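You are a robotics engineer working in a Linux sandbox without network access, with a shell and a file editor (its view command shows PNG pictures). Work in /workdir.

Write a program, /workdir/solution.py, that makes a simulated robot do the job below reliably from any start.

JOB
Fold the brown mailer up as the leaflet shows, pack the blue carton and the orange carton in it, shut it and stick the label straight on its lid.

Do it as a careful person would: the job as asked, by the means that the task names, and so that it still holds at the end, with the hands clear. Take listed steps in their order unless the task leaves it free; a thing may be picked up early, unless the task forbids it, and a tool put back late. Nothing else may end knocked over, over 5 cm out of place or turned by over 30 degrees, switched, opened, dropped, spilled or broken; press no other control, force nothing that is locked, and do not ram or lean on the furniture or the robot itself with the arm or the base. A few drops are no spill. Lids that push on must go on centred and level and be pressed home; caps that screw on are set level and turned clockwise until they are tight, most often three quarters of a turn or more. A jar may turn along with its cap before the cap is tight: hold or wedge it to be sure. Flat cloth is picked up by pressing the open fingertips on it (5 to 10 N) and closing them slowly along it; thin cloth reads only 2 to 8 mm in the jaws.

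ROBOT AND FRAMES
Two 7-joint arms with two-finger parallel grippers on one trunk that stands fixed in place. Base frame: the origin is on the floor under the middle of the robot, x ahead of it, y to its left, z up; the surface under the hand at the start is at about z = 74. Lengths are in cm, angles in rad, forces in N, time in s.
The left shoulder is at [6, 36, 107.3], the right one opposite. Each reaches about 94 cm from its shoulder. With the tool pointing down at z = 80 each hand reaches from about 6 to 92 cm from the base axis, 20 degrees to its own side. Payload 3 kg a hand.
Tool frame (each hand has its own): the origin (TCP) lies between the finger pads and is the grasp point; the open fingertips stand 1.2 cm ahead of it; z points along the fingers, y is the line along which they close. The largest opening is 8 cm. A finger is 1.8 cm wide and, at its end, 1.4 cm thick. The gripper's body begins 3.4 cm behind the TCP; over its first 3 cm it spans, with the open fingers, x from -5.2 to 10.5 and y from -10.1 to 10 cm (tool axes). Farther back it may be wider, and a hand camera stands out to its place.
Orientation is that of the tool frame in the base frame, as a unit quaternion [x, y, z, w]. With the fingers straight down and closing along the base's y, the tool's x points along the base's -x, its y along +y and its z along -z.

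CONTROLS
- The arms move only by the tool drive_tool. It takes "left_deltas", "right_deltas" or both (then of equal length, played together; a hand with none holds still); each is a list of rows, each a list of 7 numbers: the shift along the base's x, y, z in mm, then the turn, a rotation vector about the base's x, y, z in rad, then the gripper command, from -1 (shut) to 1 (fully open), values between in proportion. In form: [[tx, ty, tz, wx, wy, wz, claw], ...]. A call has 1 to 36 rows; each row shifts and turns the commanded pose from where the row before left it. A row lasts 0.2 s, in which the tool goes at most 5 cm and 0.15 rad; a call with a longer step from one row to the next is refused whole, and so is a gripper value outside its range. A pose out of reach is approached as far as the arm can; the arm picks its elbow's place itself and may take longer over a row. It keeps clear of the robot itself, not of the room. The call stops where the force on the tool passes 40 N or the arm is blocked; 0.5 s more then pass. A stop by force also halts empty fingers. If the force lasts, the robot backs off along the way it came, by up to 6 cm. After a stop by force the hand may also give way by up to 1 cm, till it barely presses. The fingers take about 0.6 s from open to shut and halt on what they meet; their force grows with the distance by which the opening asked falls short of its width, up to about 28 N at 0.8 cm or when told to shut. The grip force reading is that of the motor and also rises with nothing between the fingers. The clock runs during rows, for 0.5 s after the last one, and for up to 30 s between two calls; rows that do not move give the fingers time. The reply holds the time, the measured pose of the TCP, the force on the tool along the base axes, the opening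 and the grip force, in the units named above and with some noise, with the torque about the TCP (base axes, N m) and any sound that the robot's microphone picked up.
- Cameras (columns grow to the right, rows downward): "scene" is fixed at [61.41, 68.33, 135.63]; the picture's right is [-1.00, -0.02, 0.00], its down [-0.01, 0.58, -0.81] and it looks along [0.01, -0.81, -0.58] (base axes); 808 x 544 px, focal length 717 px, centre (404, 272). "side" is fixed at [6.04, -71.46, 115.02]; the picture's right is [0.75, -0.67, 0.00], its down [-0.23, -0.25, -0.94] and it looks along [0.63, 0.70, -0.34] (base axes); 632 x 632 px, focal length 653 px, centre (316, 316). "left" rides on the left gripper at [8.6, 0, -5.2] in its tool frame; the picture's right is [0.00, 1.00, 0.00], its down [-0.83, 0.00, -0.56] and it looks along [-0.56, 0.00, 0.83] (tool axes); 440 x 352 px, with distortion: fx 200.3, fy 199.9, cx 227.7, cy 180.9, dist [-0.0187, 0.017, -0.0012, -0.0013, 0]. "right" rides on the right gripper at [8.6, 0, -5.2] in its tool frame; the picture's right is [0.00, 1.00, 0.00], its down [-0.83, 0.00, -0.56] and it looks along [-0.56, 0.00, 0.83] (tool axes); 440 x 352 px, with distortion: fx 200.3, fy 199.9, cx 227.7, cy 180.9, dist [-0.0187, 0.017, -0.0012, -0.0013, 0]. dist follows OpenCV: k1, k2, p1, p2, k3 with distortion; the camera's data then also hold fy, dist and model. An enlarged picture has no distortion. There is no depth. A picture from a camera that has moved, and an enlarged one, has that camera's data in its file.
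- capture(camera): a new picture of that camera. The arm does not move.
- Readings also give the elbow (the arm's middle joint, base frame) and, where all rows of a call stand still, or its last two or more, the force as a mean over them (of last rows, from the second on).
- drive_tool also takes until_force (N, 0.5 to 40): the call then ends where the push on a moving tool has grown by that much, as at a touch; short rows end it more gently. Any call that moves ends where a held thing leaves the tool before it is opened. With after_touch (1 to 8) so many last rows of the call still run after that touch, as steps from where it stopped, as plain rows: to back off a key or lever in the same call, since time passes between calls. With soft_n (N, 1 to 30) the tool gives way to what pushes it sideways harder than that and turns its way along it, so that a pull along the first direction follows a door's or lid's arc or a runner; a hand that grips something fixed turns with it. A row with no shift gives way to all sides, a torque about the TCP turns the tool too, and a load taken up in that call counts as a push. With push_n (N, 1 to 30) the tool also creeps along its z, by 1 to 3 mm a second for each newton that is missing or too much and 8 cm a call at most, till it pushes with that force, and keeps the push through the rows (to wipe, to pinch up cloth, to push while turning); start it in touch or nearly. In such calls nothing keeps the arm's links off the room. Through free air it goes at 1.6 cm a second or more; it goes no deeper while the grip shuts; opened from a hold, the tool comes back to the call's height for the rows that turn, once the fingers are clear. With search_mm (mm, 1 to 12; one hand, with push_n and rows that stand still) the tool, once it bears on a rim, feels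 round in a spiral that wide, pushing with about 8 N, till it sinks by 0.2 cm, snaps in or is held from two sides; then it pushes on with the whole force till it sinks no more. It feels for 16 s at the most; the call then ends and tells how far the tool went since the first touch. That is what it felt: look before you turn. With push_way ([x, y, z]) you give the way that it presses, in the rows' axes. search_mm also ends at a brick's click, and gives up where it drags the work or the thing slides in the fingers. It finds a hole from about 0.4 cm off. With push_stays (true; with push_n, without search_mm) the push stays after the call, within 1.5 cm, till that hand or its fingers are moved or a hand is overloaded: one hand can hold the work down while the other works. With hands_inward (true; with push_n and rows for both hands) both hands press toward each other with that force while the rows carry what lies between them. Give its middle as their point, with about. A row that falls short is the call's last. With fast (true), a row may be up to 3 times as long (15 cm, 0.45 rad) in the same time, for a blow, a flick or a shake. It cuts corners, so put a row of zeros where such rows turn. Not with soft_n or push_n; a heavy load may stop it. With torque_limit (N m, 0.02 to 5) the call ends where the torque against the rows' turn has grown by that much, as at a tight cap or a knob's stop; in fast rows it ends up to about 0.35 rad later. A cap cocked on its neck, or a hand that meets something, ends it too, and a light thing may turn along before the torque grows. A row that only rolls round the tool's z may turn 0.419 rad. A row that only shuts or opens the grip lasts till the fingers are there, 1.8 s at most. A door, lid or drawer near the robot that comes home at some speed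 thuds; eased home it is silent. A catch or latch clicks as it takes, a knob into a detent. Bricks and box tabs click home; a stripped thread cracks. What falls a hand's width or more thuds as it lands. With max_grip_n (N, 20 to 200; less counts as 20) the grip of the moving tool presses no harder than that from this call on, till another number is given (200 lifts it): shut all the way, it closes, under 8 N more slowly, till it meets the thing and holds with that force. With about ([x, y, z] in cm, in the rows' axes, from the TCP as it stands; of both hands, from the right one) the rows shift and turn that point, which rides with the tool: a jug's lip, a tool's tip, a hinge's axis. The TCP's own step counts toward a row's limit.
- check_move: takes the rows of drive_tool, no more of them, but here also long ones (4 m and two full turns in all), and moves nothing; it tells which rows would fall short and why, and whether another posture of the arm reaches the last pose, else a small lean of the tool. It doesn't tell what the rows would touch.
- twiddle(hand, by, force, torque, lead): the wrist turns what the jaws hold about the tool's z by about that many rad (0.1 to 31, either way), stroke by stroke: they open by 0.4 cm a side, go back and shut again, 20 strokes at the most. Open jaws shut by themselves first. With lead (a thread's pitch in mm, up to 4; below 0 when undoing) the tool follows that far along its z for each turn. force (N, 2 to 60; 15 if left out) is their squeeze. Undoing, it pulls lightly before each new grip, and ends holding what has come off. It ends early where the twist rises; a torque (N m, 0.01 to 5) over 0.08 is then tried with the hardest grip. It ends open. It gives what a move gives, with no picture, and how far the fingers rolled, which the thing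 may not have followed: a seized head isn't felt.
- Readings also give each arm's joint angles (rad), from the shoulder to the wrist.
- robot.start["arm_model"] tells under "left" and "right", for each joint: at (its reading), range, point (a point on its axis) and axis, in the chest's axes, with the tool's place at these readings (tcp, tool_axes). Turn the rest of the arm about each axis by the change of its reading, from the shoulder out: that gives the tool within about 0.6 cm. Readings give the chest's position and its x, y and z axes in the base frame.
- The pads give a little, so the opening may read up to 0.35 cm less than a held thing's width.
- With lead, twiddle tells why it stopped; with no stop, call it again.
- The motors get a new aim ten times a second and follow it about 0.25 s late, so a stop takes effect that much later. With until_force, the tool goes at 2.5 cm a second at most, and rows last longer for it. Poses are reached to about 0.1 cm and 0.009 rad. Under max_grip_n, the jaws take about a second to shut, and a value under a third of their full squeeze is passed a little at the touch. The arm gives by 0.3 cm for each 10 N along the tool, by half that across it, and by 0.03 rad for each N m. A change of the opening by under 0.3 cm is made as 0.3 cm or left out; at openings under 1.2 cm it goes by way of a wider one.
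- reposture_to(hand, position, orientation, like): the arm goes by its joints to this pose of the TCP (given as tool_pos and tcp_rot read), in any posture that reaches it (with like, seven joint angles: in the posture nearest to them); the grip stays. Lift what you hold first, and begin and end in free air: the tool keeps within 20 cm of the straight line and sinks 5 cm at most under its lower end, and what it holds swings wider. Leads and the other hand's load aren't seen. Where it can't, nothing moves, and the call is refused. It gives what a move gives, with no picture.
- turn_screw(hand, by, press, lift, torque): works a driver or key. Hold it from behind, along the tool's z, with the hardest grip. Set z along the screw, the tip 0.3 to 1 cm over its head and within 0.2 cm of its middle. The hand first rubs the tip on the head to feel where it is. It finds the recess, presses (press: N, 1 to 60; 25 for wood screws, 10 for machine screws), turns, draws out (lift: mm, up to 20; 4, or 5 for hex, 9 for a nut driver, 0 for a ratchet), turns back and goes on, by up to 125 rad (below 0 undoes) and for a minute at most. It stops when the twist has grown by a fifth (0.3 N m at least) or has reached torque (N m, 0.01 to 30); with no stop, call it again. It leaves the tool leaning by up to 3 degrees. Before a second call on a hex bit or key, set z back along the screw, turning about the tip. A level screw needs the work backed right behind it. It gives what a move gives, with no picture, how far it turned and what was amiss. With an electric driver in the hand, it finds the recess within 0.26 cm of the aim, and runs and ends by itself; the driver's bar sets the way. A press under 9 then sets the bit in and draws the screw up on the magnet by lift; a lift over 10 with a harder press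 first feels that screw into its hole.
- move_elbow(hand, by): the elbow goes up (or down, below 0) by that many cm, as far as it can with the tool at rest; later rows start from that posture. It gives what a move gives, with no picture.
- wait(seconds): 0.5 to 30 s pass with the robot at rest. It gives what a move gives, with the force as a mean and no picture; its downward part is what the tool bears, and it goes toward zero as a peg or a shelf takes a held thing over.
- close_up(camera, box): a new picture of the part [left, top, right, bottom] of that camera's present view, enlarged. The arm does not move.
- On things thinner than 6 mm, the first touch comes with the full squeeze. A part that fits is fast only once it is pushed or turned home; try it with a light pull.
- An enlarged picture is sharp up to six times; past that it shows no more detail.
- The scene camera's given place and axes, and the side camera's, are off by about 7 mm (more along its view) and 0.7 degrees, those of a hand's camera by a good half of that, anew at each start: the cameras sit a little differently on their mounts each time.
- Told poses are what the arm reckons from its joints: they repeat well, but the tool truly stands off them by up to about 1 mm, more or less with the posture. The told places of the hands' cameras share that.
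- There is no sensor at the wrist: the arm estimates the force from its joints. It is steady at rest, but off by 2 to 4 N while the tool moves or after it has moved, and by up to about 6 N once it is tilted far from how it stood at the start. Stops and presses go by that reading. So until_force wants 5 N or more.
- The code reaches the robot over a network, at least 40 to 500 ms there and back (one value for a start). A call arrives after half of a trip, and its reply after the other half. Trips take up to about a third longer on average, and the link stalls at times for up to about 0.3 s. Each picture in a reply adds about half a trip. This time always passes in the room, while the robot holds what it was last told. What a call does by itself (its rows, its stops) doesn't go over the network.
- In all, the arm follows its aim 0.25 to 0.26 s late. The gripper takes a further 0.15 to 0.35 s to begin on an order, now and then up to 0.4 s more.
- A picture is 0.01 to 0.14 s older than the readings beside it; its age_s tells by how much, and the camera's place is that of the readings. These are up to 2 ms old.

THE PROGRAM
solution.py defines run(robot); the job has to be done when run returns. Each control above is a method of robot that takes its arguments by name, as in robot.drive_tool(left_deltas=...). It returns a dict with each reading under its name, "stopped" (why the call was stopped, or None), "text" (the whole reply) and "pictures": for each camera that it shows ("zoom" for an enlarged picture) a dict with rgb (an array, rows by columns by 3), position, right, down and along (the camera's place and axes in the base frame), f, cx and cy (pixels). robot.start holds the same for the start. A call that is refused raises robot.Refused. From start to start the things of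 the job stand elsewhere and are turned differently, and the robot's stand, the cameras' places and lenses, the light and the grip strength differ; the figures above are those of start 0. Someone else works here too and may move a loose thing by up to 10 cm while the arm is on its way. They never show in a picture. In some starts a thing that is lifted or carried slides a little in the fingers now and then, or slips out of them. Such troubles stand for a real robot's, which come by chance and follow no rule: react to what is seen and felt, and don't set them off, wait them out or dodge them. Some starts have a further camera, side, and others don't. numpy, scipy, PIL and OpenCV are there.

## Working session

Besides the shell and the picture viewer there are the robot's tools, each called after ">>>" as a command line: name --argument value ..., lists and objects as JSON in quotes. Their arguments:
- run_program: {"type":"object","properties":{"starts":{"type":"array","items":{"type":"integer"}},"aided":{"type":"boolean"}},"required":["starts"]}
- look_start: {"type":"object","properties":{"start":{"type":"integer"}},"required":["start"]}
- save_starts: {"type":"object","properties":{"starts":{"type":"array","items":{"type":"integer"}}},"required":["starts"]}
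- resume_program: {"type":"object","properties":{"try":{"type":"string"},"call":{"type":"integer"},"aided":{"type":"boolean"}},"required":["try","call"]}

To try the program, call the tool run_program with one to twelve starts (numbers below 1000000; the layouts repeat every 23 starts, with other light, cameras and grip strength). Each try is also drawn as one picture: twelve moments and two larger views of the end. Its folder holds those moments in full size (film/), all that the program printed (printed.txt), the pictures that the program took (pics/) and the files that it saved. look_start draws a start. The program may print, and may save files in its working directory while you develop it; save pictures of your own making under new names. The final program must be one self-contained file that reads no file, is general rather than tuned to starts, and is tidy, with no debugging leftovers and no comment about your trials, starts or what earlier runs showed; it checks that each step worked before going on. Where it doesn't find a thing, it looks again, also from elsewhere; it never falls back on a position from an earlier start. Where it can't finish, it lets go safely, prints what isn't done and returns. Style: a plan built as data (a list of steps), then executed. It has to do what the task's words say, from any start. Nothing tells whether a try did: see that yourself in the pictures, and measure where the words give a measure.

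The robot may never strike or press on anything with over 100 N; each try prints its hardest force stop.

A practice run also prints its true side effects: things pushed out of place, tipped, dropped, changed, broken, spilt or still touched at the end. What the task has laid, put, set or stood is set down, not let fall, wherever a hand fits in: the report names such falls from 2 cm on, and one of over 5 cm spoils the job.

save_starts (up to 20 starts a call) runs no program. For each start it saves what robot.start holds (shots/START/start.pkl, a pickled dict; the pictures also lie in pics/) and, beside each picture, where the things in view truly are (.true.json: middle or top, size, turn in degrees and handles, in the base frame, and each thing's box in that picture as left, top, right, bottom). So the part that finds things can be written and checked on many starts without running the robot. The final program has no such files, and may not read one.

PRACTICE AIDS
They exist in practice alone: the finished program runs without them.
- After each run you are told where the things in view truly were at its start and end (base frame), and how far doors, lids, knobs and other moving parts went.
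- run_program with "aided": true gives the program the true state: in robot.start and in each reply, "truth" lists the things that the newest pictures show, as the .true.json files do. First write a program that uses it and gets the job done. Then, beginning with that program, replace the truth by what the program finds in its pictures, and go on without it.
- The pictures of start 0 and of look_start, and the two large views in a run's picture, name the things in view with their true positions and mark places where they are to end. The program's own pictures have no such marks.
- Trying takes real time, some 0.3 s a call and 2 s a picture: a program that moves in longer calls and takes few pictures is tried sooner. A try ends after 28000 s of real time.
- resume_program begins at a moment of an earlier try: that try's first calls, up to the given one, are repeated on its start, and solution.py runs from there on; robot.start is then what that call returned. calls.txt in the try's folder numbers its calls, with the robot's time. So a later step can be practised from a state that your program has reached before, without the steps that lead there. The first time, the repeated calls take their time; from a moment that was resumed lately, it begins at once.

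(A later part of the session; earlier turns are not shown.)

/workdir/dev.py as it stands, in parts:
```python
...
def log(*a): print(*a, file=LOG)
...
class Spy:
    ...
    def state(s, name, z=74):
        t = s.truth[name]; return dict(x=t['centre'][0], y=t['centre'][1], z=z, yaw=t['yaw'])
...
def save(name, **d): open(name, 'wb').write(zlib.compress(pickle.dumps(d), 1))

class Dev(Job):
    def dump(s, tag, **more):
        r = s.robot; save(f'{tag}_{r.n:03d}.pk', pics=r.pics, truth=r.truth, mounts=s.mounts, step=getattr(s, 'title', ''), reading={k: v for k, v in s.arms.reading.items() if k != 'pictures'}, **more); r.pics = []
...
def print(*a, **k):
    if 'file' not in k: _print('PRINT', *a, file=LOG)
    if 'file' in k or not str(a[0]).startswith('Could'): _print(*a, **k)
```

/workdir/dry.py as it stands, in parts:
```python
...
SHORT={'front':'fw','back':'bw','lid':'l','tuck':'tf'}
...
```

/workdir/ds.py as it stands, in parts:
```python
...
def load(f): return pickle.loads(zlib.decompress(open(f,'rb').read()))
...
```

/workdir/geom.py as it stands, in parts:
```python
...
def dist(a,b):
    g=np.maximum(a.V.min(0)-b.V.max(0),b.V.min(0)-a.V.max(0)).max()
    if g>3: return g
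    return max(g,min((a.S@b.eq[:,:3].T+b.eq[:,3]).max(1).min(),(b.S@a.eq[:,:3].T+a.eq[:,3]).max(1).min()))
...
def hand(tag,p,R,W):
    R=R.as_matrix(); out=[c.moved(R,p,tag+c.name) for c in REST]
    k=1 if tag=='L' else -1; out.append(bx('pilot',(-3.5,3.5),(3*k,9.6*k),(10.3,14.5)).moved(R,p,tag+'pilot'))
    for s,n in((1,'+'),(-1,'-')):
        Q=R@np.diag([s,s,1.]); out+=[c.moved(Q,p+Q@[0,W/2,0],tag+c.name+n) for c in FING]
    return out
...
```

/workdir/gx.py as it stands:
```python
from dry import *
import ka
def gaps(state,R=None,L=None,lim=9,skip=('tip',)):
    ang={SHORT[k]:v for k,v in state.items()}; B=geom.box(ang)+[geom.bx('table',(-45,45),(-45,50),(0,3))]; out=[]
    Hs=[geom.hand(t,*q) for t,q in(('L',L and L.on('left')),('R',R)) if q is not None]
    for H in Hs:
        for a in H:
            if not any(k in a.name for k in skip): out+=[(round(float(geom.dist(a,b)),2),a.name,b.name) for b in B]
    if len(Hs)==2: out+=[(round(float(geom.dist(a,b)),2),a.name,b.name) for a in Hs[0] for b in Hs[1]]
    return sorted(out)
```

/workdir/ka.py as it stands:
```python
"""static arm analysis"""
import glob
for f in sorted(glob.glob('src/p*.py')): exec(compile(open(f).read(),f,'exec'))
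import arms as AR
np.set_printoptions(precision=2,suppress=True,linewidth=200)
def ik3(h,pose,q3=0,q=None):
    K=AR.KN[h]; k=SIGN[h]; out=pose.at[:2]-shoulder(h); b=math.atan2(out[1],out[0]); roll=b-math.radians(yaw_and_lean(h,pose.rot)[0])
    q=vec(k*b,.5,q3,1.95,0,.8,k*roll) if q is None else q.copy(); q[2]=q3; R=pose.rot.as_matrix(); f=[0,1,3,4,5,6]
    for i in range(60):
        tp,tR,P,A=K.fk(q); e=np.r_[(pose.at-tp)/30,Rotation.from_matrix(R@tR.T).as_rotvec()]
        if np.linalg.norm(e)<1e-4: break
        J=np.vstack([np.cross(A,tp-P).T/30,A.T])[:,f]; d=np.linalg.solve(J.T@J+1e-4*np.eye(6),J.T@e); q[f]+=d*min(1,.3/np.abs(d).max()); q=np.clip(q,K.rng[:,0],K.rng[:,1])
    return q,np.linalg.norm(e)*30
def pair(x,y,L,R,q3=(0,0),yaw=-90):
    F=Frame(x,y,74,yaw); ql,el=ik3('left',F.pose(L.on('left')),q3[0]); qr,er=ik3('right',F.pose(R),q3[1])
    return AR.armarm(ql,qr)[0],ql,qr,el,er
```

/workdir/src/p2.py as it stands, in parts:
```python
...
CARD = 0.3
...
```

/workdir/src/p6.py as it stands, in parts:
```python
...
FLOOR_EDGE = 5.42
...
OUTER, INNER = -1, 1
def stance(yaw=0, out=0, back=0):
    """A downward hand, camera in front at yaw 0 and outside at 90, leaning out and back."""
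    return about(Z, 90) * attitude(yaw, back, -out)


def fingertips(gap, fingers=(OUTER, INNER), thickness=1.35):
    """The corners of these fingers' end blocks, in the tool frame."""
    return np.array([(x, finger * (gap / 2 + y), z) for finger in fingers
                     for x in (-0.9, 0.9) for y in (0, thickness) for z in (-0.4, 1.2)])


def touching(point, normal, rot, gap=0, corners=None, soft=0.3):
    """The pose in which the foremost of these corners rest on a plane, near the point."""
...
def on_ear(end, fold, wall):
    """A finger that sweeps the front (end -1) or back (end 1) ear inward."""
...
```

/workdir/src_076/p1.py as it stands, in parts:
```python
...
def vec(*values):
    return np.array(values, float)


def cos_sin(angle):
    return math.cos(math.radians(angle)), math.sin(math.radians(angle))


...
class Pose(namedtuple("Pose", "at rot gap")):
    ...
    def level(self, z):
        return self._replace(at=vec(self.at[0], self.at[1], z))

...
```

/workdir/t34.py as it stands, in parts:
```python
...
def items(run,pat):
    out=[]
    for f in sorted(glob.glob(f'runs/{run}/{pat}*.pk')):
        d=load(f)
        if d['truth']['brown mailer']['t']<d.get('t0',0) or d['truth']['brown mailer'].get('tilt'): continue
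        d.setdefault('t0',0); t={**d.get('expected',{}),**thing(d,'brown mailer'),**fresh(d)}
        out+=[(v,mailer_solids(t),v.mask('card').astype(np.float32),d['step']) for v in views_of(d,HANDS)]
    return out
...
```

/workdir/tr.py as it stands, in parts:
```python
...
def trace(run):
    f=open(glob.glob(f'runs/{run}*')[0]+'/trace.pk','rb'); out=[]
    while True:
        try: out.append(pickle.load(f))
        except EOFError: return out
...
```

```bash
cd /workdir; cat src/p7.py; grep -n "SOLE" src/*.py | head -3
```

```text
# ---------------------------------------------------------------- where to work

FACING = -90
OVERHANG_SETBACK = 6.7
BENCH_DISTANCES = (57, 58.5, 61)
SPIN_CENTRE = vec(0, 6.3, 0)
NOOKS = {"front": (13.55, -5.3), "back": (13.55, 5.3), "tuck": (7.25, 21.15)}
NOOK_PAIRS = [("front", "back"), ("back", "front"), ("front", "tuck"), ("tuck", "front")]
HAND_OUTLINE = np.array([(x, y, -3.4) for x in (-2.9, 2.9) for y in steps(-10.3, 10.3, 2.5)]
                        + [(x, y, -5) for x in steps(-5.3, 11.3, 2.5) for y in (-1.5, 1.5)])
SOLE_CLEARANCE = 0.13
SOLE = np.array([(x, y, 1.2) for x in steps(-0.9, 0.9, 0.15) for y in steps(-1.35, 1.35, 0.15)])

# What the mailer and the hands sweep over, at the table's edge and at the bench: first
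# at the height of tall things, then at the height of the cartons.
EDGE_SWEEP = [rectangle(-31, 0, -3, 3), rectangle(-25, 22, -11, 11), rectangle(0, 32, 0, 28)]
BENCH_SWEEP = [rectangle(-31, 31, -7, 5), rectangle(-26, 26, -13, 13), rectangle(0, 30, 0, 22)]
CLOSING_SWEEP = [rectangle(-11, 11, -13, 13), rectangle(0, 30, 0, 22)]
EDGE_LOW_SWEEP = [rectangle(0, 28, 10, 20.5)]
CARRY_SWEEP = [rectangle(-21, 21, -6, 7)]
BENCH_LOW_SWEEP = [rectangle(-20, 21, -13, 16), rectangle(0, 30, -3.5, 2.5)]


def room_left(taken):
    return ndimage.distance_transform_edt(~taken) * CELL


def raised_panels(box):
    return footprint([corners for corners in mailer_solids(box) if corners[:, 2].max() > box["z"] + 3])


def swept(outlines, *states):
    """The cells under these outlines as their frame goes straight from state to state."""
    return footprint([np.vstack([Frame(**state).point(prism(outline, 0, 0)) for state in states])
                      for outline in outlines])


def slide_route(box, site):
    """The flat mailer's states as it is shifted, turned on a spot within easy reach, and put on the site."""
    def line(first, last):
        return np.linspace(first, last, 1 + math.ceil(np.linalg.norm(last - first) / 1.5))

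    start, end = (Frame(**state).point(SPIN_CENTRE) for state in (box, site))
    turn = wrap(site["yaw"] - box["yaw"])
    spot = end - X * np.clip(end[0] - 55, 0, 6) * (abs(turn) > 15)
    marks = [(centre, box["yaw"]) for centre in line(start, spot)]
    marks += [(spot, box["yaw"] + angle) for angle in steps(0, turn, 4)[1:]]
    marks += [(centre, box["yaw"] + turn) for centre in line(spot, end)[1:]]
    return [dict(zip("xyz", centre - about(Z, yaw).apply(SPIN_CENTRE)), yaw=yaw) for centre, yaw in marks]


def slide_sweep(box, site):
    flat = np.vstack([panel.corners for panel in PANELS.values()])
    return footprint([Frame(**state).point(flat) for state in slide_route(box, site)])


def closing_place(site, bench, obstacles):
    """A free place near the bench at which the left hand reaches over the upright lid."""
    places = [dict(bench, x=max(site["x"], BENCH_DISTANCES[0]), y=max(bench["y"], y)) for y in (-5, -7, -9)]
    return min(places, key=lambda place: (swept(CLOSING_SWEEP, place) & obstacles).sum())


def carton_keep_out(site, bench):
    """Where no carton may lie: in the way of the folding, or to be fetched past the upright lid."""
    lid = Frame(**bench).point([12, 6, 0])[:2] - shoulder("right")
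    out = GRID - shoulder("right")
    reach = np.linalg.norm(out, axis=2)
    along, beside = out @ lid / reach, out @ [lid[1], -lid[0]] / reach
    return (swept(EDGE_LOW_SWEEP, site) | swept(CARRY_SWEEP, site, bench) | swept(BENCH_LOW_SWEEP, bench)
            | ((along < reach) & (beside < 6)) | (reach > 83) | (reach < 35))


def carton_with(margin):
    return block(CARTON[0] + 2 * margin, CARTON[1] + 2 * margin, CARTON[2])


def lies_clear(carton, keep_out):
    return not (footprint(carton_with(0.3)(carton)) & keep_out).any()


def parking_place(colour, cartons, keep_out, table, room):
    """The nearest place for this carton off the cells to be kept free, and what speaks against it."""
    carton = cartons[colour]
    others = footprint([carton_with(2)(other)[0] for name, other in cartons.items() if name != colour])
    drawbacks = (keep_out + 20 * (others | ~table)) * CELL ** 2
    costs = np.array([covered(drawbacks, carton_with(1), yaw) for yaw in (0, 90)])
    costs += np.linalg.norm(GRID - [carton["x"], carton["y"]], axis=2) / 30 + (12 - room).clip(0)
    costs += 5 * (np.linalg.norm(GRID - shoulder("right"), axis=2) - 75).clip(0)
    turn, *cell = np.unravel_index(costs.argmin(), costs.shape)
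    return dict(zip("xy", GRID[tuple(cell)]), z=carton["z"], yaw=90 * turn), costs.min()


def choose_sites(box, edge, table, obstacles, cartons):
    """The mailer's place at the table's edge, its place for the later folds, and the cells they need."""
    choices, room = [], room_left(obstacles)
    for y in (*range(-30, -1, 2), *range(2, 15, 2)):
        site = dict(x=edge + OVERHANG_SETBACK, y=y, z=box["z"], yaw=FACING)
        on_the_way = slide_sweep(box, site)
        for x in {max(site["x"], x) for x in BENCH_DISTANCES}:
            bench = dict(site, x=x)
            blocked = (on_the_way | swept(EDGE_SWEEP, site) | swept(BENCH_SWEEP, site, bench)) & obstacles
            keep_out, places = on_the_way | carton_keep_out(site, bench) | ~table, dict(cartons)
            cost = blocked.sum() / 2 + 0.3 * abs(abs(y) - 8) + 0.5 * abs(x - 58)
            for colour in cartons:
                if not lies_clear(cartons[colour], keep_out):
                    places[colour], drawback = parking_place(colour, places, keep_out, table, room)
                    cost += 1 + 2 * drawback
            choices.append((cost, site, bench, keep_out))
    return min(choices, key=lambda choice: choice[0])[1:]


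def comfort(hand, pose, room):
    """By about how many cm a low hand keeps within reach and off tall things; it may have many places."""
    reach = np.linalg.norm(pose.at[..., :2] - shoulder(hand), axis=-1)
    yaw = yaw_and_lean(hand, pose.rot)[0] * SIGN[hand]
    clearance = value_at(room, pose.at[..., None, :] + pose.rot.apply(HAND_OUTLINE)).min(-1)
    margin = np.min([reach - 30, spare_reach(hand, pose) - 1.2, clearance - 1], 0)
    return np.minimum(margin, min(yaw + 50, 225 - yaw) / 5)


def in_nook(states, nook, side, rot, slack):
    """Closed fingertips on the table, in a concave corner of the flat mailer, for each of its states."""
    sole = rot.apply(SOLE)
    depth = sole[:, 2].min()
    sole = sole[sole[:, 2] < depth + 0.2] * [1, 1, 0]
    corner = vec(SIGN[side] * NOOKS[nook][0], NOOKS[nook][1], 0)
    x, y, z, yaw = np.array([[state[name] for name in ("x", "y", "z", "yaw")] for state in states]).T
    turns = Rotation.from_rotvec(np.outer(np.radians(yaw), Z)).as_matrix()
    outward = np.sign(corner)
    offsets = outward * (slack - (sole @ turns * outward).min(1))
    return Pose(np.c_[x, y, z - depth] + np.einsum("nij,nj->ni", turns, corner + offsets), rot, 0)


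def stretch_kept(margins):
    """For how many states the margins stay positive, and the least margin among them."""
    margins = np.minimum.accumulate(margins)
    return (margins >= 0).sum(), margins[margins >= 0].min(initial=3)


def best_hold(route, room, hand, nook, side, rots=None):
    """The hold in this nook that the hand can keep longest, with its margins and places."""
    holds = []
    for rot in rots or [attitude(SIGN[hand] * yaw) for yaw in (0, 30, 60, 90, 120, 150, 180, -30)]:
        pose = in_nook(route, nook, side, rot, 0.9)
        margins = comfort(hand, pose, room)
        holds.append((stretch_kept(margins), (nook, side, rot), margins, pose.at[:, :2]))
    return max(holds, key=lambda hold: hold[0])[1:]


def choose_cage(route, room):
    """The two opposite nooks by which the hands take the mailer farthest along its route.

    Returns each hand's nook, side and orientation, and the part of the route that they cover.
    """
    def beside_arm(hand, own, other):
        arm, out = own - shoulder(hand), other - shoulder(hand)
        return SIGN[hand] * (arm[:, 0] * out[:, 1] - arm[:, 1] * out[:, 0]) / np.linalg.norm(arm, axis=1)

    cages = []
    for nooks, sides in product(NOOK_PAIRS, (HANDS, HANDS[::-1])):
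        holds, margins, (left, right) = zip(*map(partial(best_hold, route, room), HANDS, nooks, sides))
        apart = np.maximum(beside_arm("left", left, right), beside_arm("right", right, left))
        cages.append((stretch_kept(np.min([*margins, apart - 17], 0)), dict(zip(HANDS, holds))))
    (count, _), cage = max(cages, key=lambda cage: cage[0])
    return cage, route[:count]


def choose_slide(box, site, room):
    """A cage if one makes headway; else one finger's short push toward the middle, after which one does."""
    whole = slide_route(box, site)
    cage, route = choose_cage(whole, room)
    if len(route) >= min(len(whole), 4):
        return cage, route
    pushes = []
    for hand, nook, side, lean in product(HANDS, NOOKS, HANDS, (0, 9, 18)):
        way = Frame(**box).turn.apply(SPIN_CENTRE - [SIGN[side] * NOOKS[nook][0], NOOKS[nook][1], 0])
        route = [dict(box, x=box["x"] + x, y=box["y"] + y)
                 for x, y, _ in np.outer(steps(0, 5.5, 1.5), way / np.linalg.norm(way))]
        leaning = [about(Z, math.degrees(math.atan2(way[1], way[0]))) * attitude(yaw, lean) for yaw in (0, 180)]
        hold, margins, _ = best_hold(route, room, hand, nook, side, lean and leaning)
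        if margins.min() >= 0 and room[footprint(mailer_solids(route[-1]))].min() > 0:
            onward = choose_cage(slide_route(route[-1], site), room)[1]
            distance = math.hypot(route[-1]["x"] - site["x"], route[-1]["y"] - site["y"])
            pushes.append((len(onward) - lean / 9 - distance, {hand: hold}, route))
    if not pushes:
        raise Trouble("there is no room for a finger beside the mailer")
    return max(pushes, key=lambda push: push[0])[1:]


def carton_grip(carton, room):
    """The right hand's best grip, in the carton's frame: upright across its short side if possible."""
    def merit(grip):
        pose = Frame(**carton).pose(grip)
        yaw, *lean = yaw_and_lean("right", pose.rot)
        return (min(comfort("right", pose, room), 1) - abs(yaw - 30) / 900
                - np.linalg.norm(lean) / 60 - 0.3 * (grip.gap > CARTON[0]))

    return max((Pose(about(Z, yaw).apply([0, -0.4 + lean / 25, 2 - lean / 150]),
                     about(Z, yaw) * stance(back=lean), CARTON[yaw // 90 % 2])
                for yaw in (0, 90, 180, 270) for lean in (0, 20, 34)), key=merit)
src/p7.py:12:SOLE_CLEARANCE = 0.13
src/p7.py:13:SOLE = np.array([(x, y, 1.2) for x in steps(-0.9, 0.9, 0.15) for y in steps(-1.35, 1.35, 0.15)])
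src/p7.py:124:    sole = rot.apply(SOLE)
```

```bash
cd /workdir; ls runs/082_start230 runs/082_start230/pics | head -70 | tr '\n' ' '; grep -i "stop\|force" runs/082_start230/calls.txt | head; cat tr.py
```

```text
runs/082_start230: calls.txt cap_018.pk cap_032.pk cap_234.pk cap_252.pk cap_337.pk cap_344.pk conf_063.pk conf_074.pk conf_088.pk conf_102.pk conf_120.pk conf_133.pk conf_145.pk conf_162.pk conf_180.pk conf_207.pk conf_240.pk conf_258.pk conf_269.pk conf_283.pk conf_297.pk conf_308.pk conf_319.pk conf_327.pk conf_347.pk film film.png log.txt look_016.pk look_030.pk look_045.pk look_054.pk look_061.pk look_071.pk look_086.pk look_100.pk look_118.pk look_131.pk look_143.pk look_160.pk look_178.pk look_205.pk look_232.pk look_250.pk look_267.pk look_281.pk look_295.pk look_306.pk look_317.pk look_325.pk look_335.pk look_363.pk pics printed.txt solution.py state_00.pk state_01.pk state_02.pk state_03.pk state_04.pk state_05.pk state_06.pk state_07.pk state_08.pk state_09.pk state_10.pk state_11.pk state_12.pk import pickle,glob,sys,numpy as np
np.set_printoptions(precision=2,suppress=True,linewidth=200)
def trace(run):
    f=open(glob.glob(f'runs/{run}*')[0]+'/trace.pk','rb'); out=[]
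    while True:
        try: out.append(pickle.load(f))
        except EOFError: return out
if __name__=='__main__':
    import arms as AR
    for e in trace(sys.argv[1]):
        r=e['r']
        if 'left_joint angles' in r and int(sys.argv[2])<=e['n']<=int(sys.argv[3]):
            print(e['n'],e['where'][0],*[f"{h[0].upper()}{np.round(r[h+'_tool_pos']).astype(int)}{np.array(r[h+'_joint angles']).round(1)}" for h in('left','right')],AR.armarm(r['left_joint angles'],r['right_joint angles'])[0])
```

```bash
cd /workdir; ls runs/082_start230/pics | sed -n 15,50p | tr '\n' ' '; python3 tr.py 082_start230 44 82; python3 - <<'E'
from tr import *
for e in trace('082_start230'):
    if e['n'] in (46,55,78): print(e['r']['text'][:600]); print(np.array(e['kw']['right_deltas']).round(2)[:14], e['r'].get('right_tcp_rot'))
E
```

```text
007_left.json 007_left.png 008_right.json 008_right.png 010_left.json 010_left.png 011_right.json 011_right.png 014_left.json 014_left.png 015_right.json 015_right.png 017_left.json 017_left.png 019_right.json 019_right.png 022_right.json 022_right.png 036_left.json 036_left.png 037_right.json 037_right.png 040_right.json 040_right.png 055_left.json 055_left.png 056_right.json 056_right.png 060_scene.json 060_scene.png 061_side.json 061_side.png 067_left.json 067_left.png 068_right.json 068_right.png 46 slide:1383 L[63 16 94][ 0.1  0.3  0.2  2.1  0.5  0.7 -1.6] R[72  9 90][ 0.1  1.2  0.9  1.1 -0.8  1.1 -0.3] (3.6, 'bulge', 'bulge')
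49 let_go:1146 L[63 16 94][ 0.1  0.3  0.2  2.1  0.5  0.7 -1.6] R[72  9 90][ 0.1  1.2  0.9  1.1 -0.8  1.1 -0.2] (3.6, 'bulge', 'bulge')
50 let_go:1147 L[63 16 94][ 0.1  0.3  0.2  2.1  0.5  0.7 -1.6] R[71  8 98][ 0.   1.   1.   1.1 -0.8  1.2 -0.3] (3.2, 'bulge', 'bulge')
51 go_home:1125 L[63 15 94][ 0.1  0.3  0.2  2.1  0.4  0.7 -1.6] R[ 63 -33  94][-1.3  0.9  1.4  2.1 -0.7  1.  -1.1] (41.3, 'bulge', 'bulge')
52 go_home:1133 L[63 15 94][ 0.1  0.3  0.2  2.1  0.4  0.7 -1.6] R[ 63 -33  94][-0.3  0.3  0.3  2.1  0.4  0.8 -1.9] (35.1, 'bulge', 'bulge')
55 slide:1383 L[63 15 94][ 0.1  0.3  0.2  2.1  0.4  0.7 -1.6] R[71  7 92][-0.1  1.1  1.1  1.2 -0.9  1.1 -0.2] (3.5, 'bulge', 'bulge')
58 go_home:1125 L[63 15 94][ 0.1  0.3  0.2  2.1  0.4  0.7 -1.6] R[ 63 -33  94][-1.3  1.   1.4  2.1 -0.8  1.  -1.1] (41.6, 'bulge', 'bulge')
59 go_home:1133 L[63 15 94][ 0.1  0.3  0.2  2.1  0.4  0.7 -1.6] R[ 63 -33  94][-0.3  0.3  0.3  2.1  0.4  0.8 -1.8] (34.7, 'bulge', 'bulge')
62 slide:1383 L[63 15 94][ 0.1  0.3  0.2  2.1  0.4  0.7 -1.6] R[71 10 84][ 0.1  1.2  0.9  1.1 -0.8  1.  -0.2] (3.4, 'wrist', 'flange')
64 slide:1386 L[63 15 94][ 0.1  0.3  0.2  2.1  0.4  0.7 -1.6] R[71 10 76][ 0.2  1.4  0.8  1.  -0.9  0.9 -0.2] (5.0, 'wrist', 'flange')
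65 slide:1389 L[63 15 94][ 0.1  0.3  0.2  2.1  0.4  0.7 -1.6] R[71 10 75][ 0.2  1.4  0.8  1.  -0.9  0.9 -0.2] (5.1, 'wrist', 'flange')
66 slide:1391 L[63 15 94][ 0.1  0.3  0.2  2.1  0.4  0.7 -1.6] R[71 10 75][ 0.2  1.4  0.8  1.  -0.9  0.9 -0.2] (4.9, 'wrist', 'flange')
67 slide:1394 L[63 15 94][ 0.1  0.3  0.2  2.1  0.4  0.7 -1.6] R[69  5 75][ 0.   1.2  0.8  1.3 -0.9  0.8 -0.1] (8.5, 'wrist', 'flange')
68 go_home:1125 L[63 10 94][ 0.2  0.4  0.2  2.   0.4  0.7 -1.5] R[ 63 -38  94][-1.3  0.9  1.3  2.1 -0.6  0.9 -1.3] (40.5, 'bulge', 'bulge')
69 go_home:1133 L[63 10 94][ 0.2  0.4  0.2  2.   0.4  0.7 -1.5] R[ 63 -38  94][-0.4  0.3  0.3  2.1  0.4  0.9 -1.9] (35.3, 'bulge', 'bulge')
72 slide:1383 L[69  5 84][ 0.7  0.8 -0.3  1.6  0.2  0.8  0.8] R[ 46 -21  84][-0.1  0.1  0.4  2.6 -0.2  0.4  0.5] (14.9, 'bulge', 'flange')
75 slide:1386 L[69  5 76][ 0.6  0.9 -0.2  1.5  0.3  0.7  0.8] R[ 46 -21  76][ 0.1  0.4  0.2  2.6 -0.5  0.2  0.7] (14.7, 'bulge', 'flange')
76 slide:1389 L[69  5 75][ 0.6  0.9 -0.2  1.5  0.3  0.7  0.8] R[ 46 -21  76][ 0.1  0.4  0.2  2.6 -0.5  0.2  0.7] (14.7, 'bulge', 'flange')
77 slide:1391 L[69  5 75][ 0.6  0.9 -0.2  1.5  0.3  0.7  0.8] R[ 46 -21  76][ 0.1  0.4  0.2  2.6 -0.5  0.2  0.7] (14.8, 'bulge', 'flange')
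78 slide:1389 L[69  5 75][ 0.6  0.9 -0.2  1.5  0.3  0.7  0.8] R[ 46 -21  75][ 0.1  0.4  0.2  2.6 -0.5  0.2  0.7] (14.8, 'bulge', 'flange')
81 slide:1391 L[69  5 75][ 0.6  0.9 -0.2  1.5  0.3  0.7  0.8] R[ 46 -21  75][ 0.1  0.4  0.2  2.6 -0.5  0.2  0.7] (14.8, 'bulge', 'flange')
82 slide:1394 L[44  6 75][ 0.9  0.5 -0.2  2.4  0.3  0.3  1. ] R[ 58 -26  75][-0.1  0.6  0.2  2.2 -0.4  0.4  0.5] (18.3, 'bulge', 'bulge')Traceback (most recent call last):
  File "<stdin>", line 3, in <module>
KeyError: 'text'
```

```bash
cd /workdir; ls runs/082_start230/pics | grep -i "scene\|side" | grep png | tr '\n' ' '; python3 - <<'E'
from PIL import Image
import glob
fs=sorted(glob.glob('/workdir/runs/082_start230/pics/*_scene.png')+glob.glob('/workdir/runs/082_start230/pics/*_side.png'))
fs=[f for f in fs if int(f.split('/')[-1][:3])>50]
ims=[Image.open(f).convert('RGB') for f in fs[:2]+fs[4:6]]
ims=[i.resize((int(i.width*450/i.height),450)) for i in ims]
W=ims[0].width+ims[1].width; o=Image.new('RGB',(W,900))
for k,i in enumerate(ims): o.paste(i,((k%2)*ims[0].width,(k//2)*450))
o.save('/workdir/v/a.png')
E
```

```text
000_scene.png 000_side.png 001_scene.png 060_scene.png 061_side.png 071_scene.png 072_side.png 100_scene.png 101_side.png 
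```

View /workdir/v/a.png

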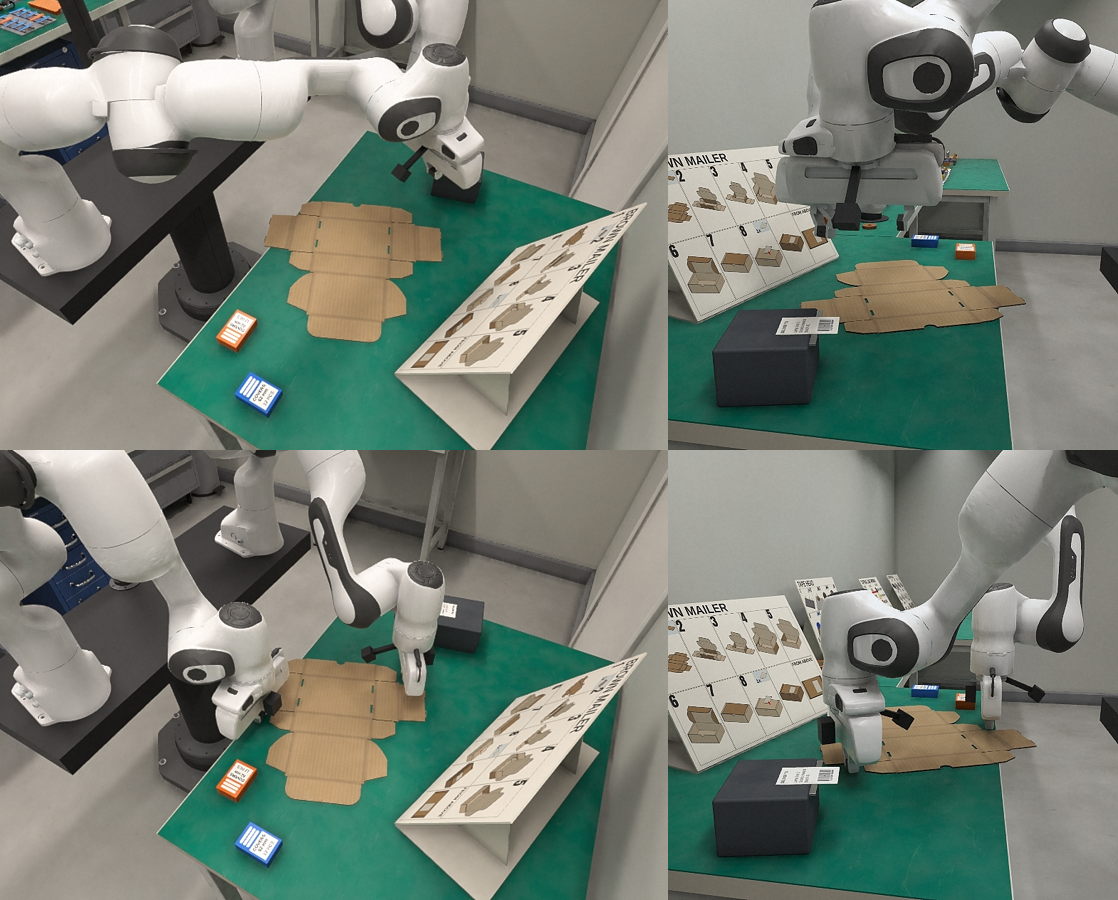

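```bash
cd /workdir; cat > t52.py <<'E'
from gx import *
from scipy.optimize import minimize
def st(b,l,e,w=10,fe=-13): return {'front':87,'back':b,'lid':l,'left back ear':-15,'right back ear':e,'right wing':w,'left front ear':-15,'right front ear':fe}
def pose(fold,yaw,out,back,reach=3.6,height=2.2,wall=89,gap=8):
    (cw, sw), (c, s) = cos_sin(wall), cos_sin(fold)
    up, inward = vec(0, cw, sw), vec(0, -sw, cw)
    along, normal = c * X + s * inward, s * X - c * inward
    rot=stance(yaw,out,-back); corners=fingertips(gap,[OUTER])
    point = vec(8.55, FLOOR_EDGE, CARD / 2) + (height + 0.7) * up + reach * along
    p = touching(point + normal * CARD / 2, normal, rot, gap, corners, 0.6)
    return p.level(height - CARD / 2 - rot.apply(corners)[:, 2].min())
def gp(state,p,n=4):
    ang={SHORT[k]:v for k,v in state.items()}; B=[b for b in geom.box(ang) if b.name in('fw','bw','l','tf','rfe','rbe','row','rwt','riw','rlw','base')]+[geom.bx('table',(-45,45),(-45,50),(0,3))]
    out=[(round(float(geom.dist(a,b)),2),a.name,b.name) for a in geom.hand('R',*p) for b in B if not(a.name in('Rtip-','Rshin-') and b.name=='rbe')]
    return sorted(out)[:n]
if __name__=='__main__':
    print('present')
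    for f in (-30,-15,0,12,25,40,55,85,110,130,150):
        print(f,gp(st(90,3,f),on_ear(1,f,88)))
    for f in (-30,-12,10,40):
      for x0 in ((62,29,13),(60,45,10),(85,45,0),(40,40,25)):
        def cost(v):
            g=[x[0] for x in gp(st(90,3,f),pose(f,*v[:3],reach=3.9,height=np.clip(v[3]/10,1.4,2.6)),8)]; return np.log(np.exp(-np.array(g)*5).sum())/5
        r=minimize(cost,[*x0,22],method='Nelder-Mead',options=dict(maxfev=130,initial_simplex=np.array([*x0,22])+np.r_[[np.zeros(4)],np.eye(4)*7]))
        print(f,r.x.round(0),gp(st(90,3,f),pose(f,*r.x[:3],reach=3.9,height=np.clip(r.x[3]/10,1.4,2.6))))
E
time python3 t52.py
```

```text
present
-30 [(-1.41, 'Rbody', 'rlw'), (-0.61, 'Rblk', 'rlw'), (-0.58, 'Rblk', 'l'), (0.8, 'Rbody', 'fw')]
-15 [(-0.54, 'Rbody', 'rlw'), (-0.12, 'Rblk', 'rlw'), (0.09, 'Rblk', 'l'), (0.76, 'Rbody', 'fw')]
0 [(-0.14, 'Rblk', 'rlw'), (0.28, 'Rbody', 'rlw'), (0.72, 'Rblk', 'l'), (0.75, 'Rbody', 'fw')]
12 [(0.28, 'Rblk', 'rlw'), (0.6, 'Rbody', 'rlw'), (0.64, 'Rbody', 'fw'), (0.66, 'Rroot+', 'fw')]
25 [(0.28, 'Rshin+', 'fw'), (0.33, 'Rroot+', 'fw'), (0.52, 'Rbody', 'fw'), (0.79, 'Rbody', 'rfe')]
40 [(0.4, 'Rroot+', 'fw'), (0.45, 'Rshin+', 'fw'), (0.83, 'Rblk', 'rlw'), (0.87, 'Rblk', 'l')]
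55 [(0.7, 'Rroot+', 'fw'), (0.75, 'Rshin+', 'fw'), (0.91, 'Rblk', 'l'), (0.93, 'Rblk', 'rlw')]
85 [(1.04, 'Rroot+', 'fw'), (1.13, 'Rshin+', 'fw'), (1.29, 'Rpilot', 'rlw'), (1.31, 'Rblk', 'l')]
110 [(1.17, 'Rpilot', 'rlw'), (1.31, 'Rroot+', 'fw'), (1.33, 'Rbody', 'rlw'), (1.37, 'Rshin+', 'fw')]
130 [(0.9, 'Rblk', 'l'), (1.02, 'Rpilot', 'rlw'), (1.16, 'Rbody', 'rlw'), (1.46, 'Rroot-', 'rbe')]
150 [(-0.01, 'Rblk', 'l'), (0.41, 'Rbody', 'rlw'), (0.52, 'Rpilot', 'rlw'), (1.31, 'Rroot-', 'rbe')]
-30 [93. 24.  2. 15.] [(-0.14, 'Rblk', 'rlw'), (0.02, 'Rbody', 'rlw'), (0.51, 'Rtip+', 'row'), (0.57, 'Rwrist', 'rlw')]
-30 [122.  18. -52.  48.] [(2.04, 'Rtip-', 'bw'), (2.12, 'Rcam', 'table'), (2.24, 'Rbody', 'table'), (2.29, 'Rblk', 'rlw')]
-30 [192. -13. -33.  44.] [(2.22, 'Rtip-', 'bw'), (2.28, 'Rroot-', 'rbe'), (2.44, 'Rcam', 'table'), (2.45, 'Rtip-', 'table')]
-30 [56. 37. 24. 23.] [(-0.22, 'Rblk', 'rlw'), (-0.18, 'Rbody', 'rlw'), (-0.13, 'Rbody', 'fw'), (-0.04, 'Rcam', 'riw')]
-12 [93. 31.  6. 26.] [(0.89, 'Rblk', 'rlw'), (1.0, 'Rtip+', 'row'), (1.3, 'Rtip+', 'table'), (1.33, 'Rbody', 'rlw')]
-12 [52. 63. -4. 27.] [(1.18, 'Rbody', 'table'), (1.23, 'Rbody', 'rlw'), (1.34, 'Rcam', 'riw'), (1.36, 'Rblk', 'rlw')]
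-12 [94. 32.  4. 29.] [(0.87, 'Rblk', 'rlw'), (1.09, 'Rtip+', 'row'), (1.28, 'Rtip+', 'rwt'), (1.39, 'Rtip+', 'table')]
-12 [51. 35. 25. 36.] [(-0.12, 'Rblk', 'rlw'), (0.32, 'Rbody', 'rlw'), (0.49, 'Rbody', 'fw'), (0.52, 'Rcam', 'riw')]
10 [147.  16. -32.  95.] [(2.15, 'Rtip-', 'riw'), (2.15, 'Rtip-', 'row'), (2.15, 'Rtip-', 'rwt'), (2.31, 'Rblk', 'rlw')]
10 [99. 34. -3. 26.] [(1.53, 'Rblk', 'rlw'), (1.82, 'Rtip+', 'riw'), (1.82, 'Rtip+', 'row'), (1.82, 'Rtip+', 'rwt')]
10 [97. 34. -2. 27.] [(1.5, 'Rblk', 'rlw'), (1.87, 'Rtip+', 'riw'), (1.87, 'Rtip+', 'row'), (1.87, 'Rtip+', 'rwt')]
10 [55. 32. 21. 26.] [(0.39, 'Rblk', 'rlw'), (0.63, 'Rbody', 'fw'), (0.74, 'Rroot+', 'fw'), (0.79, 'Rroot+', 'rfe')]
40 [111.  34. -22.  28.] [(1.73, 'Rbody', 'rlw'), (1.85, 'Rblk', 'rlw'), (1.87, 'Rcam', 'table'), (1.92, 'Rtip+', 'rfe')]
40 [64. 51. -1. 26.] [(0.73, 'Rblk', 'rlw'), (0.77, 'Rtip+', 'rfe'), (0.89, 'Rtip+', 'fw'), (1.11, 'Rcam', 'riw')]
40 [ 73.  57. -23.  44.] [(1.4, 'Rblk', 'rlw'), (1.45, 'Rcam', 'table'), (1.53, 'Rbody', 'table'), (2.0, 'Rcam', 'riw')]
40 [38. 36. 24. 31.] [(1.16, 'Rblk', 'rlw'), (1.26, 'Rshin+', 'fw'), (1.47, 'Rtip+', 'fw'), (1.5, 'Rcam', 'riw')]
real	0m9.634s
user	0m9.666s
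sys	0m0.136s
```

```bash
cd /workdir; cat > t53.py <<'E'
from t52 import *
import itertools,pickle
def fast(state):
    ang={SHORT[k]:v for k,v in state.items()}; return [b for b in geom.box(ang) if b.name in('fw','bw','l','rfe','rbe','rlw')]
def mind(B,p):
    H=geom.hand('R',*p); m=(9,'','')
    for a in H:
        z=a.V[:,2].min()-0.3-(2.2 if a.V[a.V[:,2].argmin(),0]>21 else 0)
        if z<m[0]: m=(z,a.name,'floor')
        if m[0]<0: return m
    for a in H:
        for b in B:
            if a.name in('Rtip-','Rshin-') and b.name in('rbe','bw'): continue
            d=geom.dist(a,b)
            if d<m[0]: m=(d,a.name,b.name)
            if d<0: return m
    return m
if __name__=='__main__':
  res={}
  for f in (-30,-15,0,15,30,45):
    B=fast(st(90,3,max(f,-20))); out=[]
    for y,o,b,r,h in itertools.product(range(20,125,10),range(15,70,5),range(-15,26,5),(4.1,),(2.2,2.6)):
        m=mind(B,pose(f,y,o,b,r,h)); res[f,y,o,b,r,h]=m; out.append((round(m[0],2),y,o,b,r,h,*m[1:]))
    print(f,*sorted(out)[::-1][:5],sep='\n  '); print('  out<=45',*[x for x in sorted(out)[::-1] if x[2]<=45 and x[3]>=-5][:4],sep='\n  ')
  pickle.dump(res,open('v/ear.pkl','wb'))
E
time python3 t53.py
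```

```text
-30
  (np.float64(0.94), 70, 55, -15, 4.1, 2.6, 'Rarm', 'floor')
  (np.float64(0.83), 60, 60, -15, 4.1, 2.6, 'Rbody', 'rlw')
  (np.float64(0.7), 60, 60, -10, 4.1, 2.2, 'Rbody', 'rlw')
  (np.float64(0.69), 60, 60, -10, 4.1, 2.6, 'Rbody', 'rlw')
  (np.float64(0.6), 60, 60, -5, 4.1, 2.6, 'Rbody', 'rlw')
  out<=45
  (np.float64(0.55), 120, 20, 0, 4.1, 2.6, 'Rtip+', 'floor')
  (np.float64(0.45), 120, 25, -5, 4.1, 2.2, 'Rblk', 'rlw')
  (np.float64(0.45), 120, 15, 0, 4.1, 2.2, 'Rblk', 'rlw')
  (np.float64(0.39), 120, 25, -5, 4.1, 2.6, 'Rblk', 'rlw')
-15
  (np.float64(0.97), 60, 55, -10, 4.1, 2.6, 'Rblk', 'rlw')
  (np.float64(0.95), 120, 20, -5, 4.1, 2.6, 'Rblk', 'rlw')
  (np.float64(0.93), 110, 20, 0, 4.1, 2.6, 'Rblk', 'rlw')
  (np.float64(0.93), 60, 60, -10, 4.1, 2.6, 'Rarm', 'floor')
  (np.float64(0.93), 60, 60, -15, 4.1, 2.6, 'Rbody', 'floor')
  out<=45
  (np.float64(0.95), 120, 20, -5, 4.1, 2.6, 'Rblk', 'rlw')
  (np.float64(0.93), 110, 20, 0, 4.1, 2.6, 'Rblk', 'rlw')
  (np.float64(0.86), 120, 25, -5, 4.1, 2.6, 'Rtip+', 'floor')
  (np.float64(0.85), 120, 15, 0, 4.1, 2.6, 'Rpilot', 'rlw')
0
  (np.float64(1.24), 120, 20, -5, 4.1, 2.6, 'Rtip+', 'floor')
  (np.float64(1.19), 100, 25, 0, 4.1, 2.6, 'Rcam', 'floor')
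  (np.float64(1.18), 120, 20, -10, 4.1, 2.2, 'Rblk', 'rlw')
  (np.float64(1.18), 110, 20, -5, 4.1, 2.2, 'Rblk', 'rlw')
  (np.float64(1.15), 120, 20, -10, 4.1, 2.6, 'Rblk', 'rlw')
  out<=45
  (np.float64(1.24), 120, 20, -5, 4.1, 2.6, 'Rtip+', 'floor')
  (np.float64(1.19), 100, 25, 0, 4.1, 2.6, 'Rcam', 'floor')
  (np.float64(1.18), 110, 20, -5, 4.1, 2.2, 'Rblk', 'rlw')
  (np.float64(1.15), 120, 15, -5, 4.1, 2.6, 'Rpilot', 'rlw')
15
  (np.float64(1.5), 120, 20, -10, 4.1, 2.2, 'Rcam', 'floor')
  (np.float64(1.46), 120, 20, -10, 4.1, 2.6, 'Rbody', 'rlw')
  (np.float64(1.44), 100, 25, -5, 4.1, 2.6, 'Rblk', 'rlw')
  (np.float64(1.41), 110, 20, -5, 4.1, 2.2, 'Rtip+', 'floor')
  (np.float64(1.38), 120, 20, -15, 4.1, 2.6, 'Rblk', 'rlw')
  out<=45
  (np.float64(1.44), 100, 25, -5, 4.1, 2.6, 'Rblk', 'rlw')
  (np.float64(1.41), 110, 20, -5, 4.1, 2.2, 'Rtip+', 'floor')
  (np.float64(1.34), 90, 25, 0, 4.1, 2.6, 'Rshin+', 'rfe')
  (np.float64(1.33), 100, 20, -5, 4.1, 2.2, 'Rbody', 'rlw')
30
  (np.float64(1.37), 110, 20, -15, 4.1, 2.2, 'Rblk', 'rlw')
  (np.float64(1.27), 120, 20, -15, 4.1, 2.2, 'Rbody', 'rlw')
  (np.float64(1.25), 110, 20, -15, 4.1, 2.6, 'Rbody', 'rlw')
  (np.float64(1.24), 110, 20, -10, 4.1, 2.2, 'Rbody', 'rlw')
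  (np.float64(1.23), 110, 25, -10, 4.1, 2.6, 'Rcam', 'floor')
  out<=45
  (np.float64(1.13), 110, 25, -5, 4.1, 2.6, 'Rcam', 'floor')
  (np.float64(1.01), 110, 20, -5, 4.1, 2.2, 'Rbody', 'rlw')
  (np.float64(0.94), 110, 20, -5, 4.1, 2.6, 'Rbody', 'rlw')
  (np.float64(0.91), 100, 25, -5, 4.1, 2.2, 'Rtip+', 'rfe')
45
  (np.float64(1.2), 40, 60, 10, 4.1, 2.6, 'Rbody', 'floor')
  (np.float64(1.13), 50, 60, 0, 4.1, 2.6, 'Rblk', 'rlw')
  (np.float64(1.1), 100, 25, -15, 4.1, 2.6, 'Rtip+', 'rfe')
  (np.float64(1.06), 40, 45, 20, 4.1, 2.6, 'Rblk', 'rlw')
  (np.float64(1.06), 40, 40, 20, 4.1, 2.6, 'Rblk', 'rlw')
  out<=45
  (np.float64(1.06), 40, 45, 20, 4.1, 2.6, 'Rblk', 'rlw')
  (np.float64(1.06), 40, 40, 20, 4.1, 2.6, 'Rblk', 'rlw')
  (np.float64(1.06), 30, 25, 25, 4.1, 2.2, 'Rblk', 'rlw')
  (np.float64(1.06), 30, 20, 25, 4.1, 2.6, 'Rblk', 'rlw')
real	0m13.233s
user	0m13.320s
sys	0m0.084s
```

```bash
cd /workdir; cat > t54.py <<'E'
import pickle,numpy as np
res=pickle.load(open('v/ear.pkl','rb'))
for f in (-30,-15,0,15,30,45):
    print('fold',f)
    for y in range(20,125,10):
        b=max((m[0],k[2:],m[1:]) for k,m in res.items() if k[0]==f and k[1]==y and k[2]<=45); print('   ',y,round(b[0],2),*b[1:])
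E
python3 t54.py
```

```text
fold -30
    20 -0.06 (40, 25, 4.1, 2.6) ('Rbody', 'l')
    30 -0.07 (45, 5, 4.1, 2.2) ('Rbody', 'l')
    40 -0.01 (45, 25, 4.1, 2.2) ('Rcam', 'floor')
    50 -0.07 (15, 10, 4.1, 2.2) ('Rbody', 'l')
    60 -0.01 (30, 20, 4.1, 2.6) ('Rbody', 'fw')
    70 -0.01 (15, 20, 4.1, 2.6) ('Rtip+', 'floor')
    80 0.15 (40, -15, 4.1, 2.6) ('Rblk', 'rlw')
    90 -0.0 (20, 10, 4.1, 2.6) ('Rbody', 'rfe')
    100 0.06 (25, 5, 4.1, 2.2) ('Rblk', 'rlw')
    110 0.31 (20, 5, 4.1, 2.6) ('Rtip+', 'floor')
    120 0.55 (20, 0, 4.1, 2.6) ('Rtip+', 'floor')
fold -15
    20 -0.0 (45, 10, 4.1, 2.2) ('Rbody', 'l')
    30 -0.12 (15, 20, 4.1, 2.2) ('Rbody', 'l')
    40 -0.01 (45, 25, 4.1, 2.2) ('Rcam', 'floor')
    50 -0.02 (30, 25, 4.1, 2.2) ('Rbody', 'fw')
    60 0.02 (45, -10, 4.1, 2.2) ('Rbody', 'rlw')
    70 0.37 (45, -15, 4.1, 2.6) ('Rblk', 'rlw')
    80 0.21 (25, 10, 4.1, 2.2) ('Rbody', 'rfe')
    90 0.55 (25, 10, 4.1, 2.6) ('Rcam', 'floor')
    100 0.69 (25, 5, 4.1, 2.6) ('Rtip+', 'floor')
    110 0.93 (20, 0, 4.1, 2.6) ('Rblk', 'rlw')
    120 0.95 (20, -5, 4.1, 2.6) ('Rblk', 'rlw')
fold 0
    20 -0.08 (20, 15, 4.1, 2.2) ('Rbody', 'l')
    30 -0.08 (30, -5, 4.1, 2.2) ('Rbody', 'l')
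    40 -0.01 (25, 25, 4.1, 2.6) ('Rbody', 'rlw')
    50 -0.01 (45, -5, 4.1, 2.6) ('Rblk', 'rlw')
    60 0.41 (45, -15, 4.1, 2.6) ('Rblk', 'rlw')
    70 0.36 (35, 15, 4.1, 2.6) ('Rbody', 'rfe')
    80 0.79 (25, 5, 4.1, 2.2) ('Rblk', 'rlw')
    90 1.06 (25, 5, 4.1, 2.6) ('Rcam', 'floor')
    100 1.19 (25, 0, 4.1, 2.6) ('Rcam', 'floor')
    110 1.18 (20, -5, 4.1, 2.2) ('Rblk', 'rlw')
    120 1.24 (20, -5, 4.1, 2.6) ('Rtip+', 'floor')
fold 15
    20 -0.02 (25, 25, 4.1, 2.6) ('Rbody', 'rlw')
    30 -0.01 (45, 5, 4.1, 2.2) ('Rbody', 'rlw')
    40 0.06 (45, -5, 4.1, 2.2) ('Rbody', 'rlw')
    50 0.59 (35, 25, 4.1, 2.6) ('Rcam', 'floor')
    60 0.67 (40, 15, 4.1, 2.6) ('Rblk', 'rlw')
    70 0.7 (30, 5, 4.1, 2.6) ('Rblk', 'rlw')
    80 1.03 (25, 0, 4.1, 2.6) ('Rblk', 'rlw')
    90 1.34 (25, 0, 4.1, 2.6) ('Rshin+', 'rfe')
    100 1.44 (25, -5, 4.1, 2.6) ('Rblk', 'rlw')
    110 1.41 (20, -5, 4.1, 2.2) ('Rtip+', 'floor')
    120 1.5 (20, -10, 4.1, 2.2) ('Rcam', 'floor')
fold 30
    20 0.0 (45, 5, 4.1, 2.2) ('Rbody', 'rlw')
    30 0.19 (45, 25, 4.1, 2.2) ('Rblk', 'rlw')
    40 0.84 (30, 25, 4.1, 2.6) ('Rblk', 'rlw')
    50 0.82 (35, 15, 4.1, 2.6) ('Rshin+', 'fw')
    60 0.55 (45, 10, 4.1, 2.6) ('Rtip+', 'fw')
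    70 0.45 (35, 0, 4.1, 2.6) ('Rtip+', 'rfe')
    80 0.62 (30, -5, 4.1, 2.6) ('Rtip+', 'rfe')
    90 0.79 (30, -10, 4.1, 2.6) ('Rtip+', 'rfe')
    100 0.91 (25, -5, 4.1, 2.2) ('Rtip+', 'rfe')
    110 1.37 (20, -15, 4.1, 2.2) ('Rblk', 'rlw')
    120 1.27 (20, -15, 4.1, 2.2) ('Rbody', 'rlw')
fold 45
    20 0.24 (45, 25, 4.1, 2.6) ('Rblk', 'rlw')
    30 1.06 (25, 25, 4.1, 2.2) ('Rblk', 'rlw')
    40 1.06 (45, 20, 4.1, 2.6) ('Rblk', 'rlw')
    50 0.54 (45, 10, 4.1, 2.6) ('Rtip+', 'fw')
    60 0.55 (45, 0, 4.1, 2.6) ('Rtip+', 'fw')
    70 0.43 (40, -10, 4.1, 2.2) ('Rblk', 'rlw')
    80 0.49 (20, -15, 4.1, 2.2) ('Rtip+', 'rfe')
    90 1.01 (30, -15, 4.1, 2.6) ('Rtip+', 'rfe')
    100 1.1 (25, -15, 4.1, 2.6) ('Rtip+', 'rfe')
    110 1.0 (25, -15, 4.1, 2.6) ('Rbody', 'rlw')
    120 0.76 (25, -15, 4.1, 2.6) ('Rbody', 'rlw')
```

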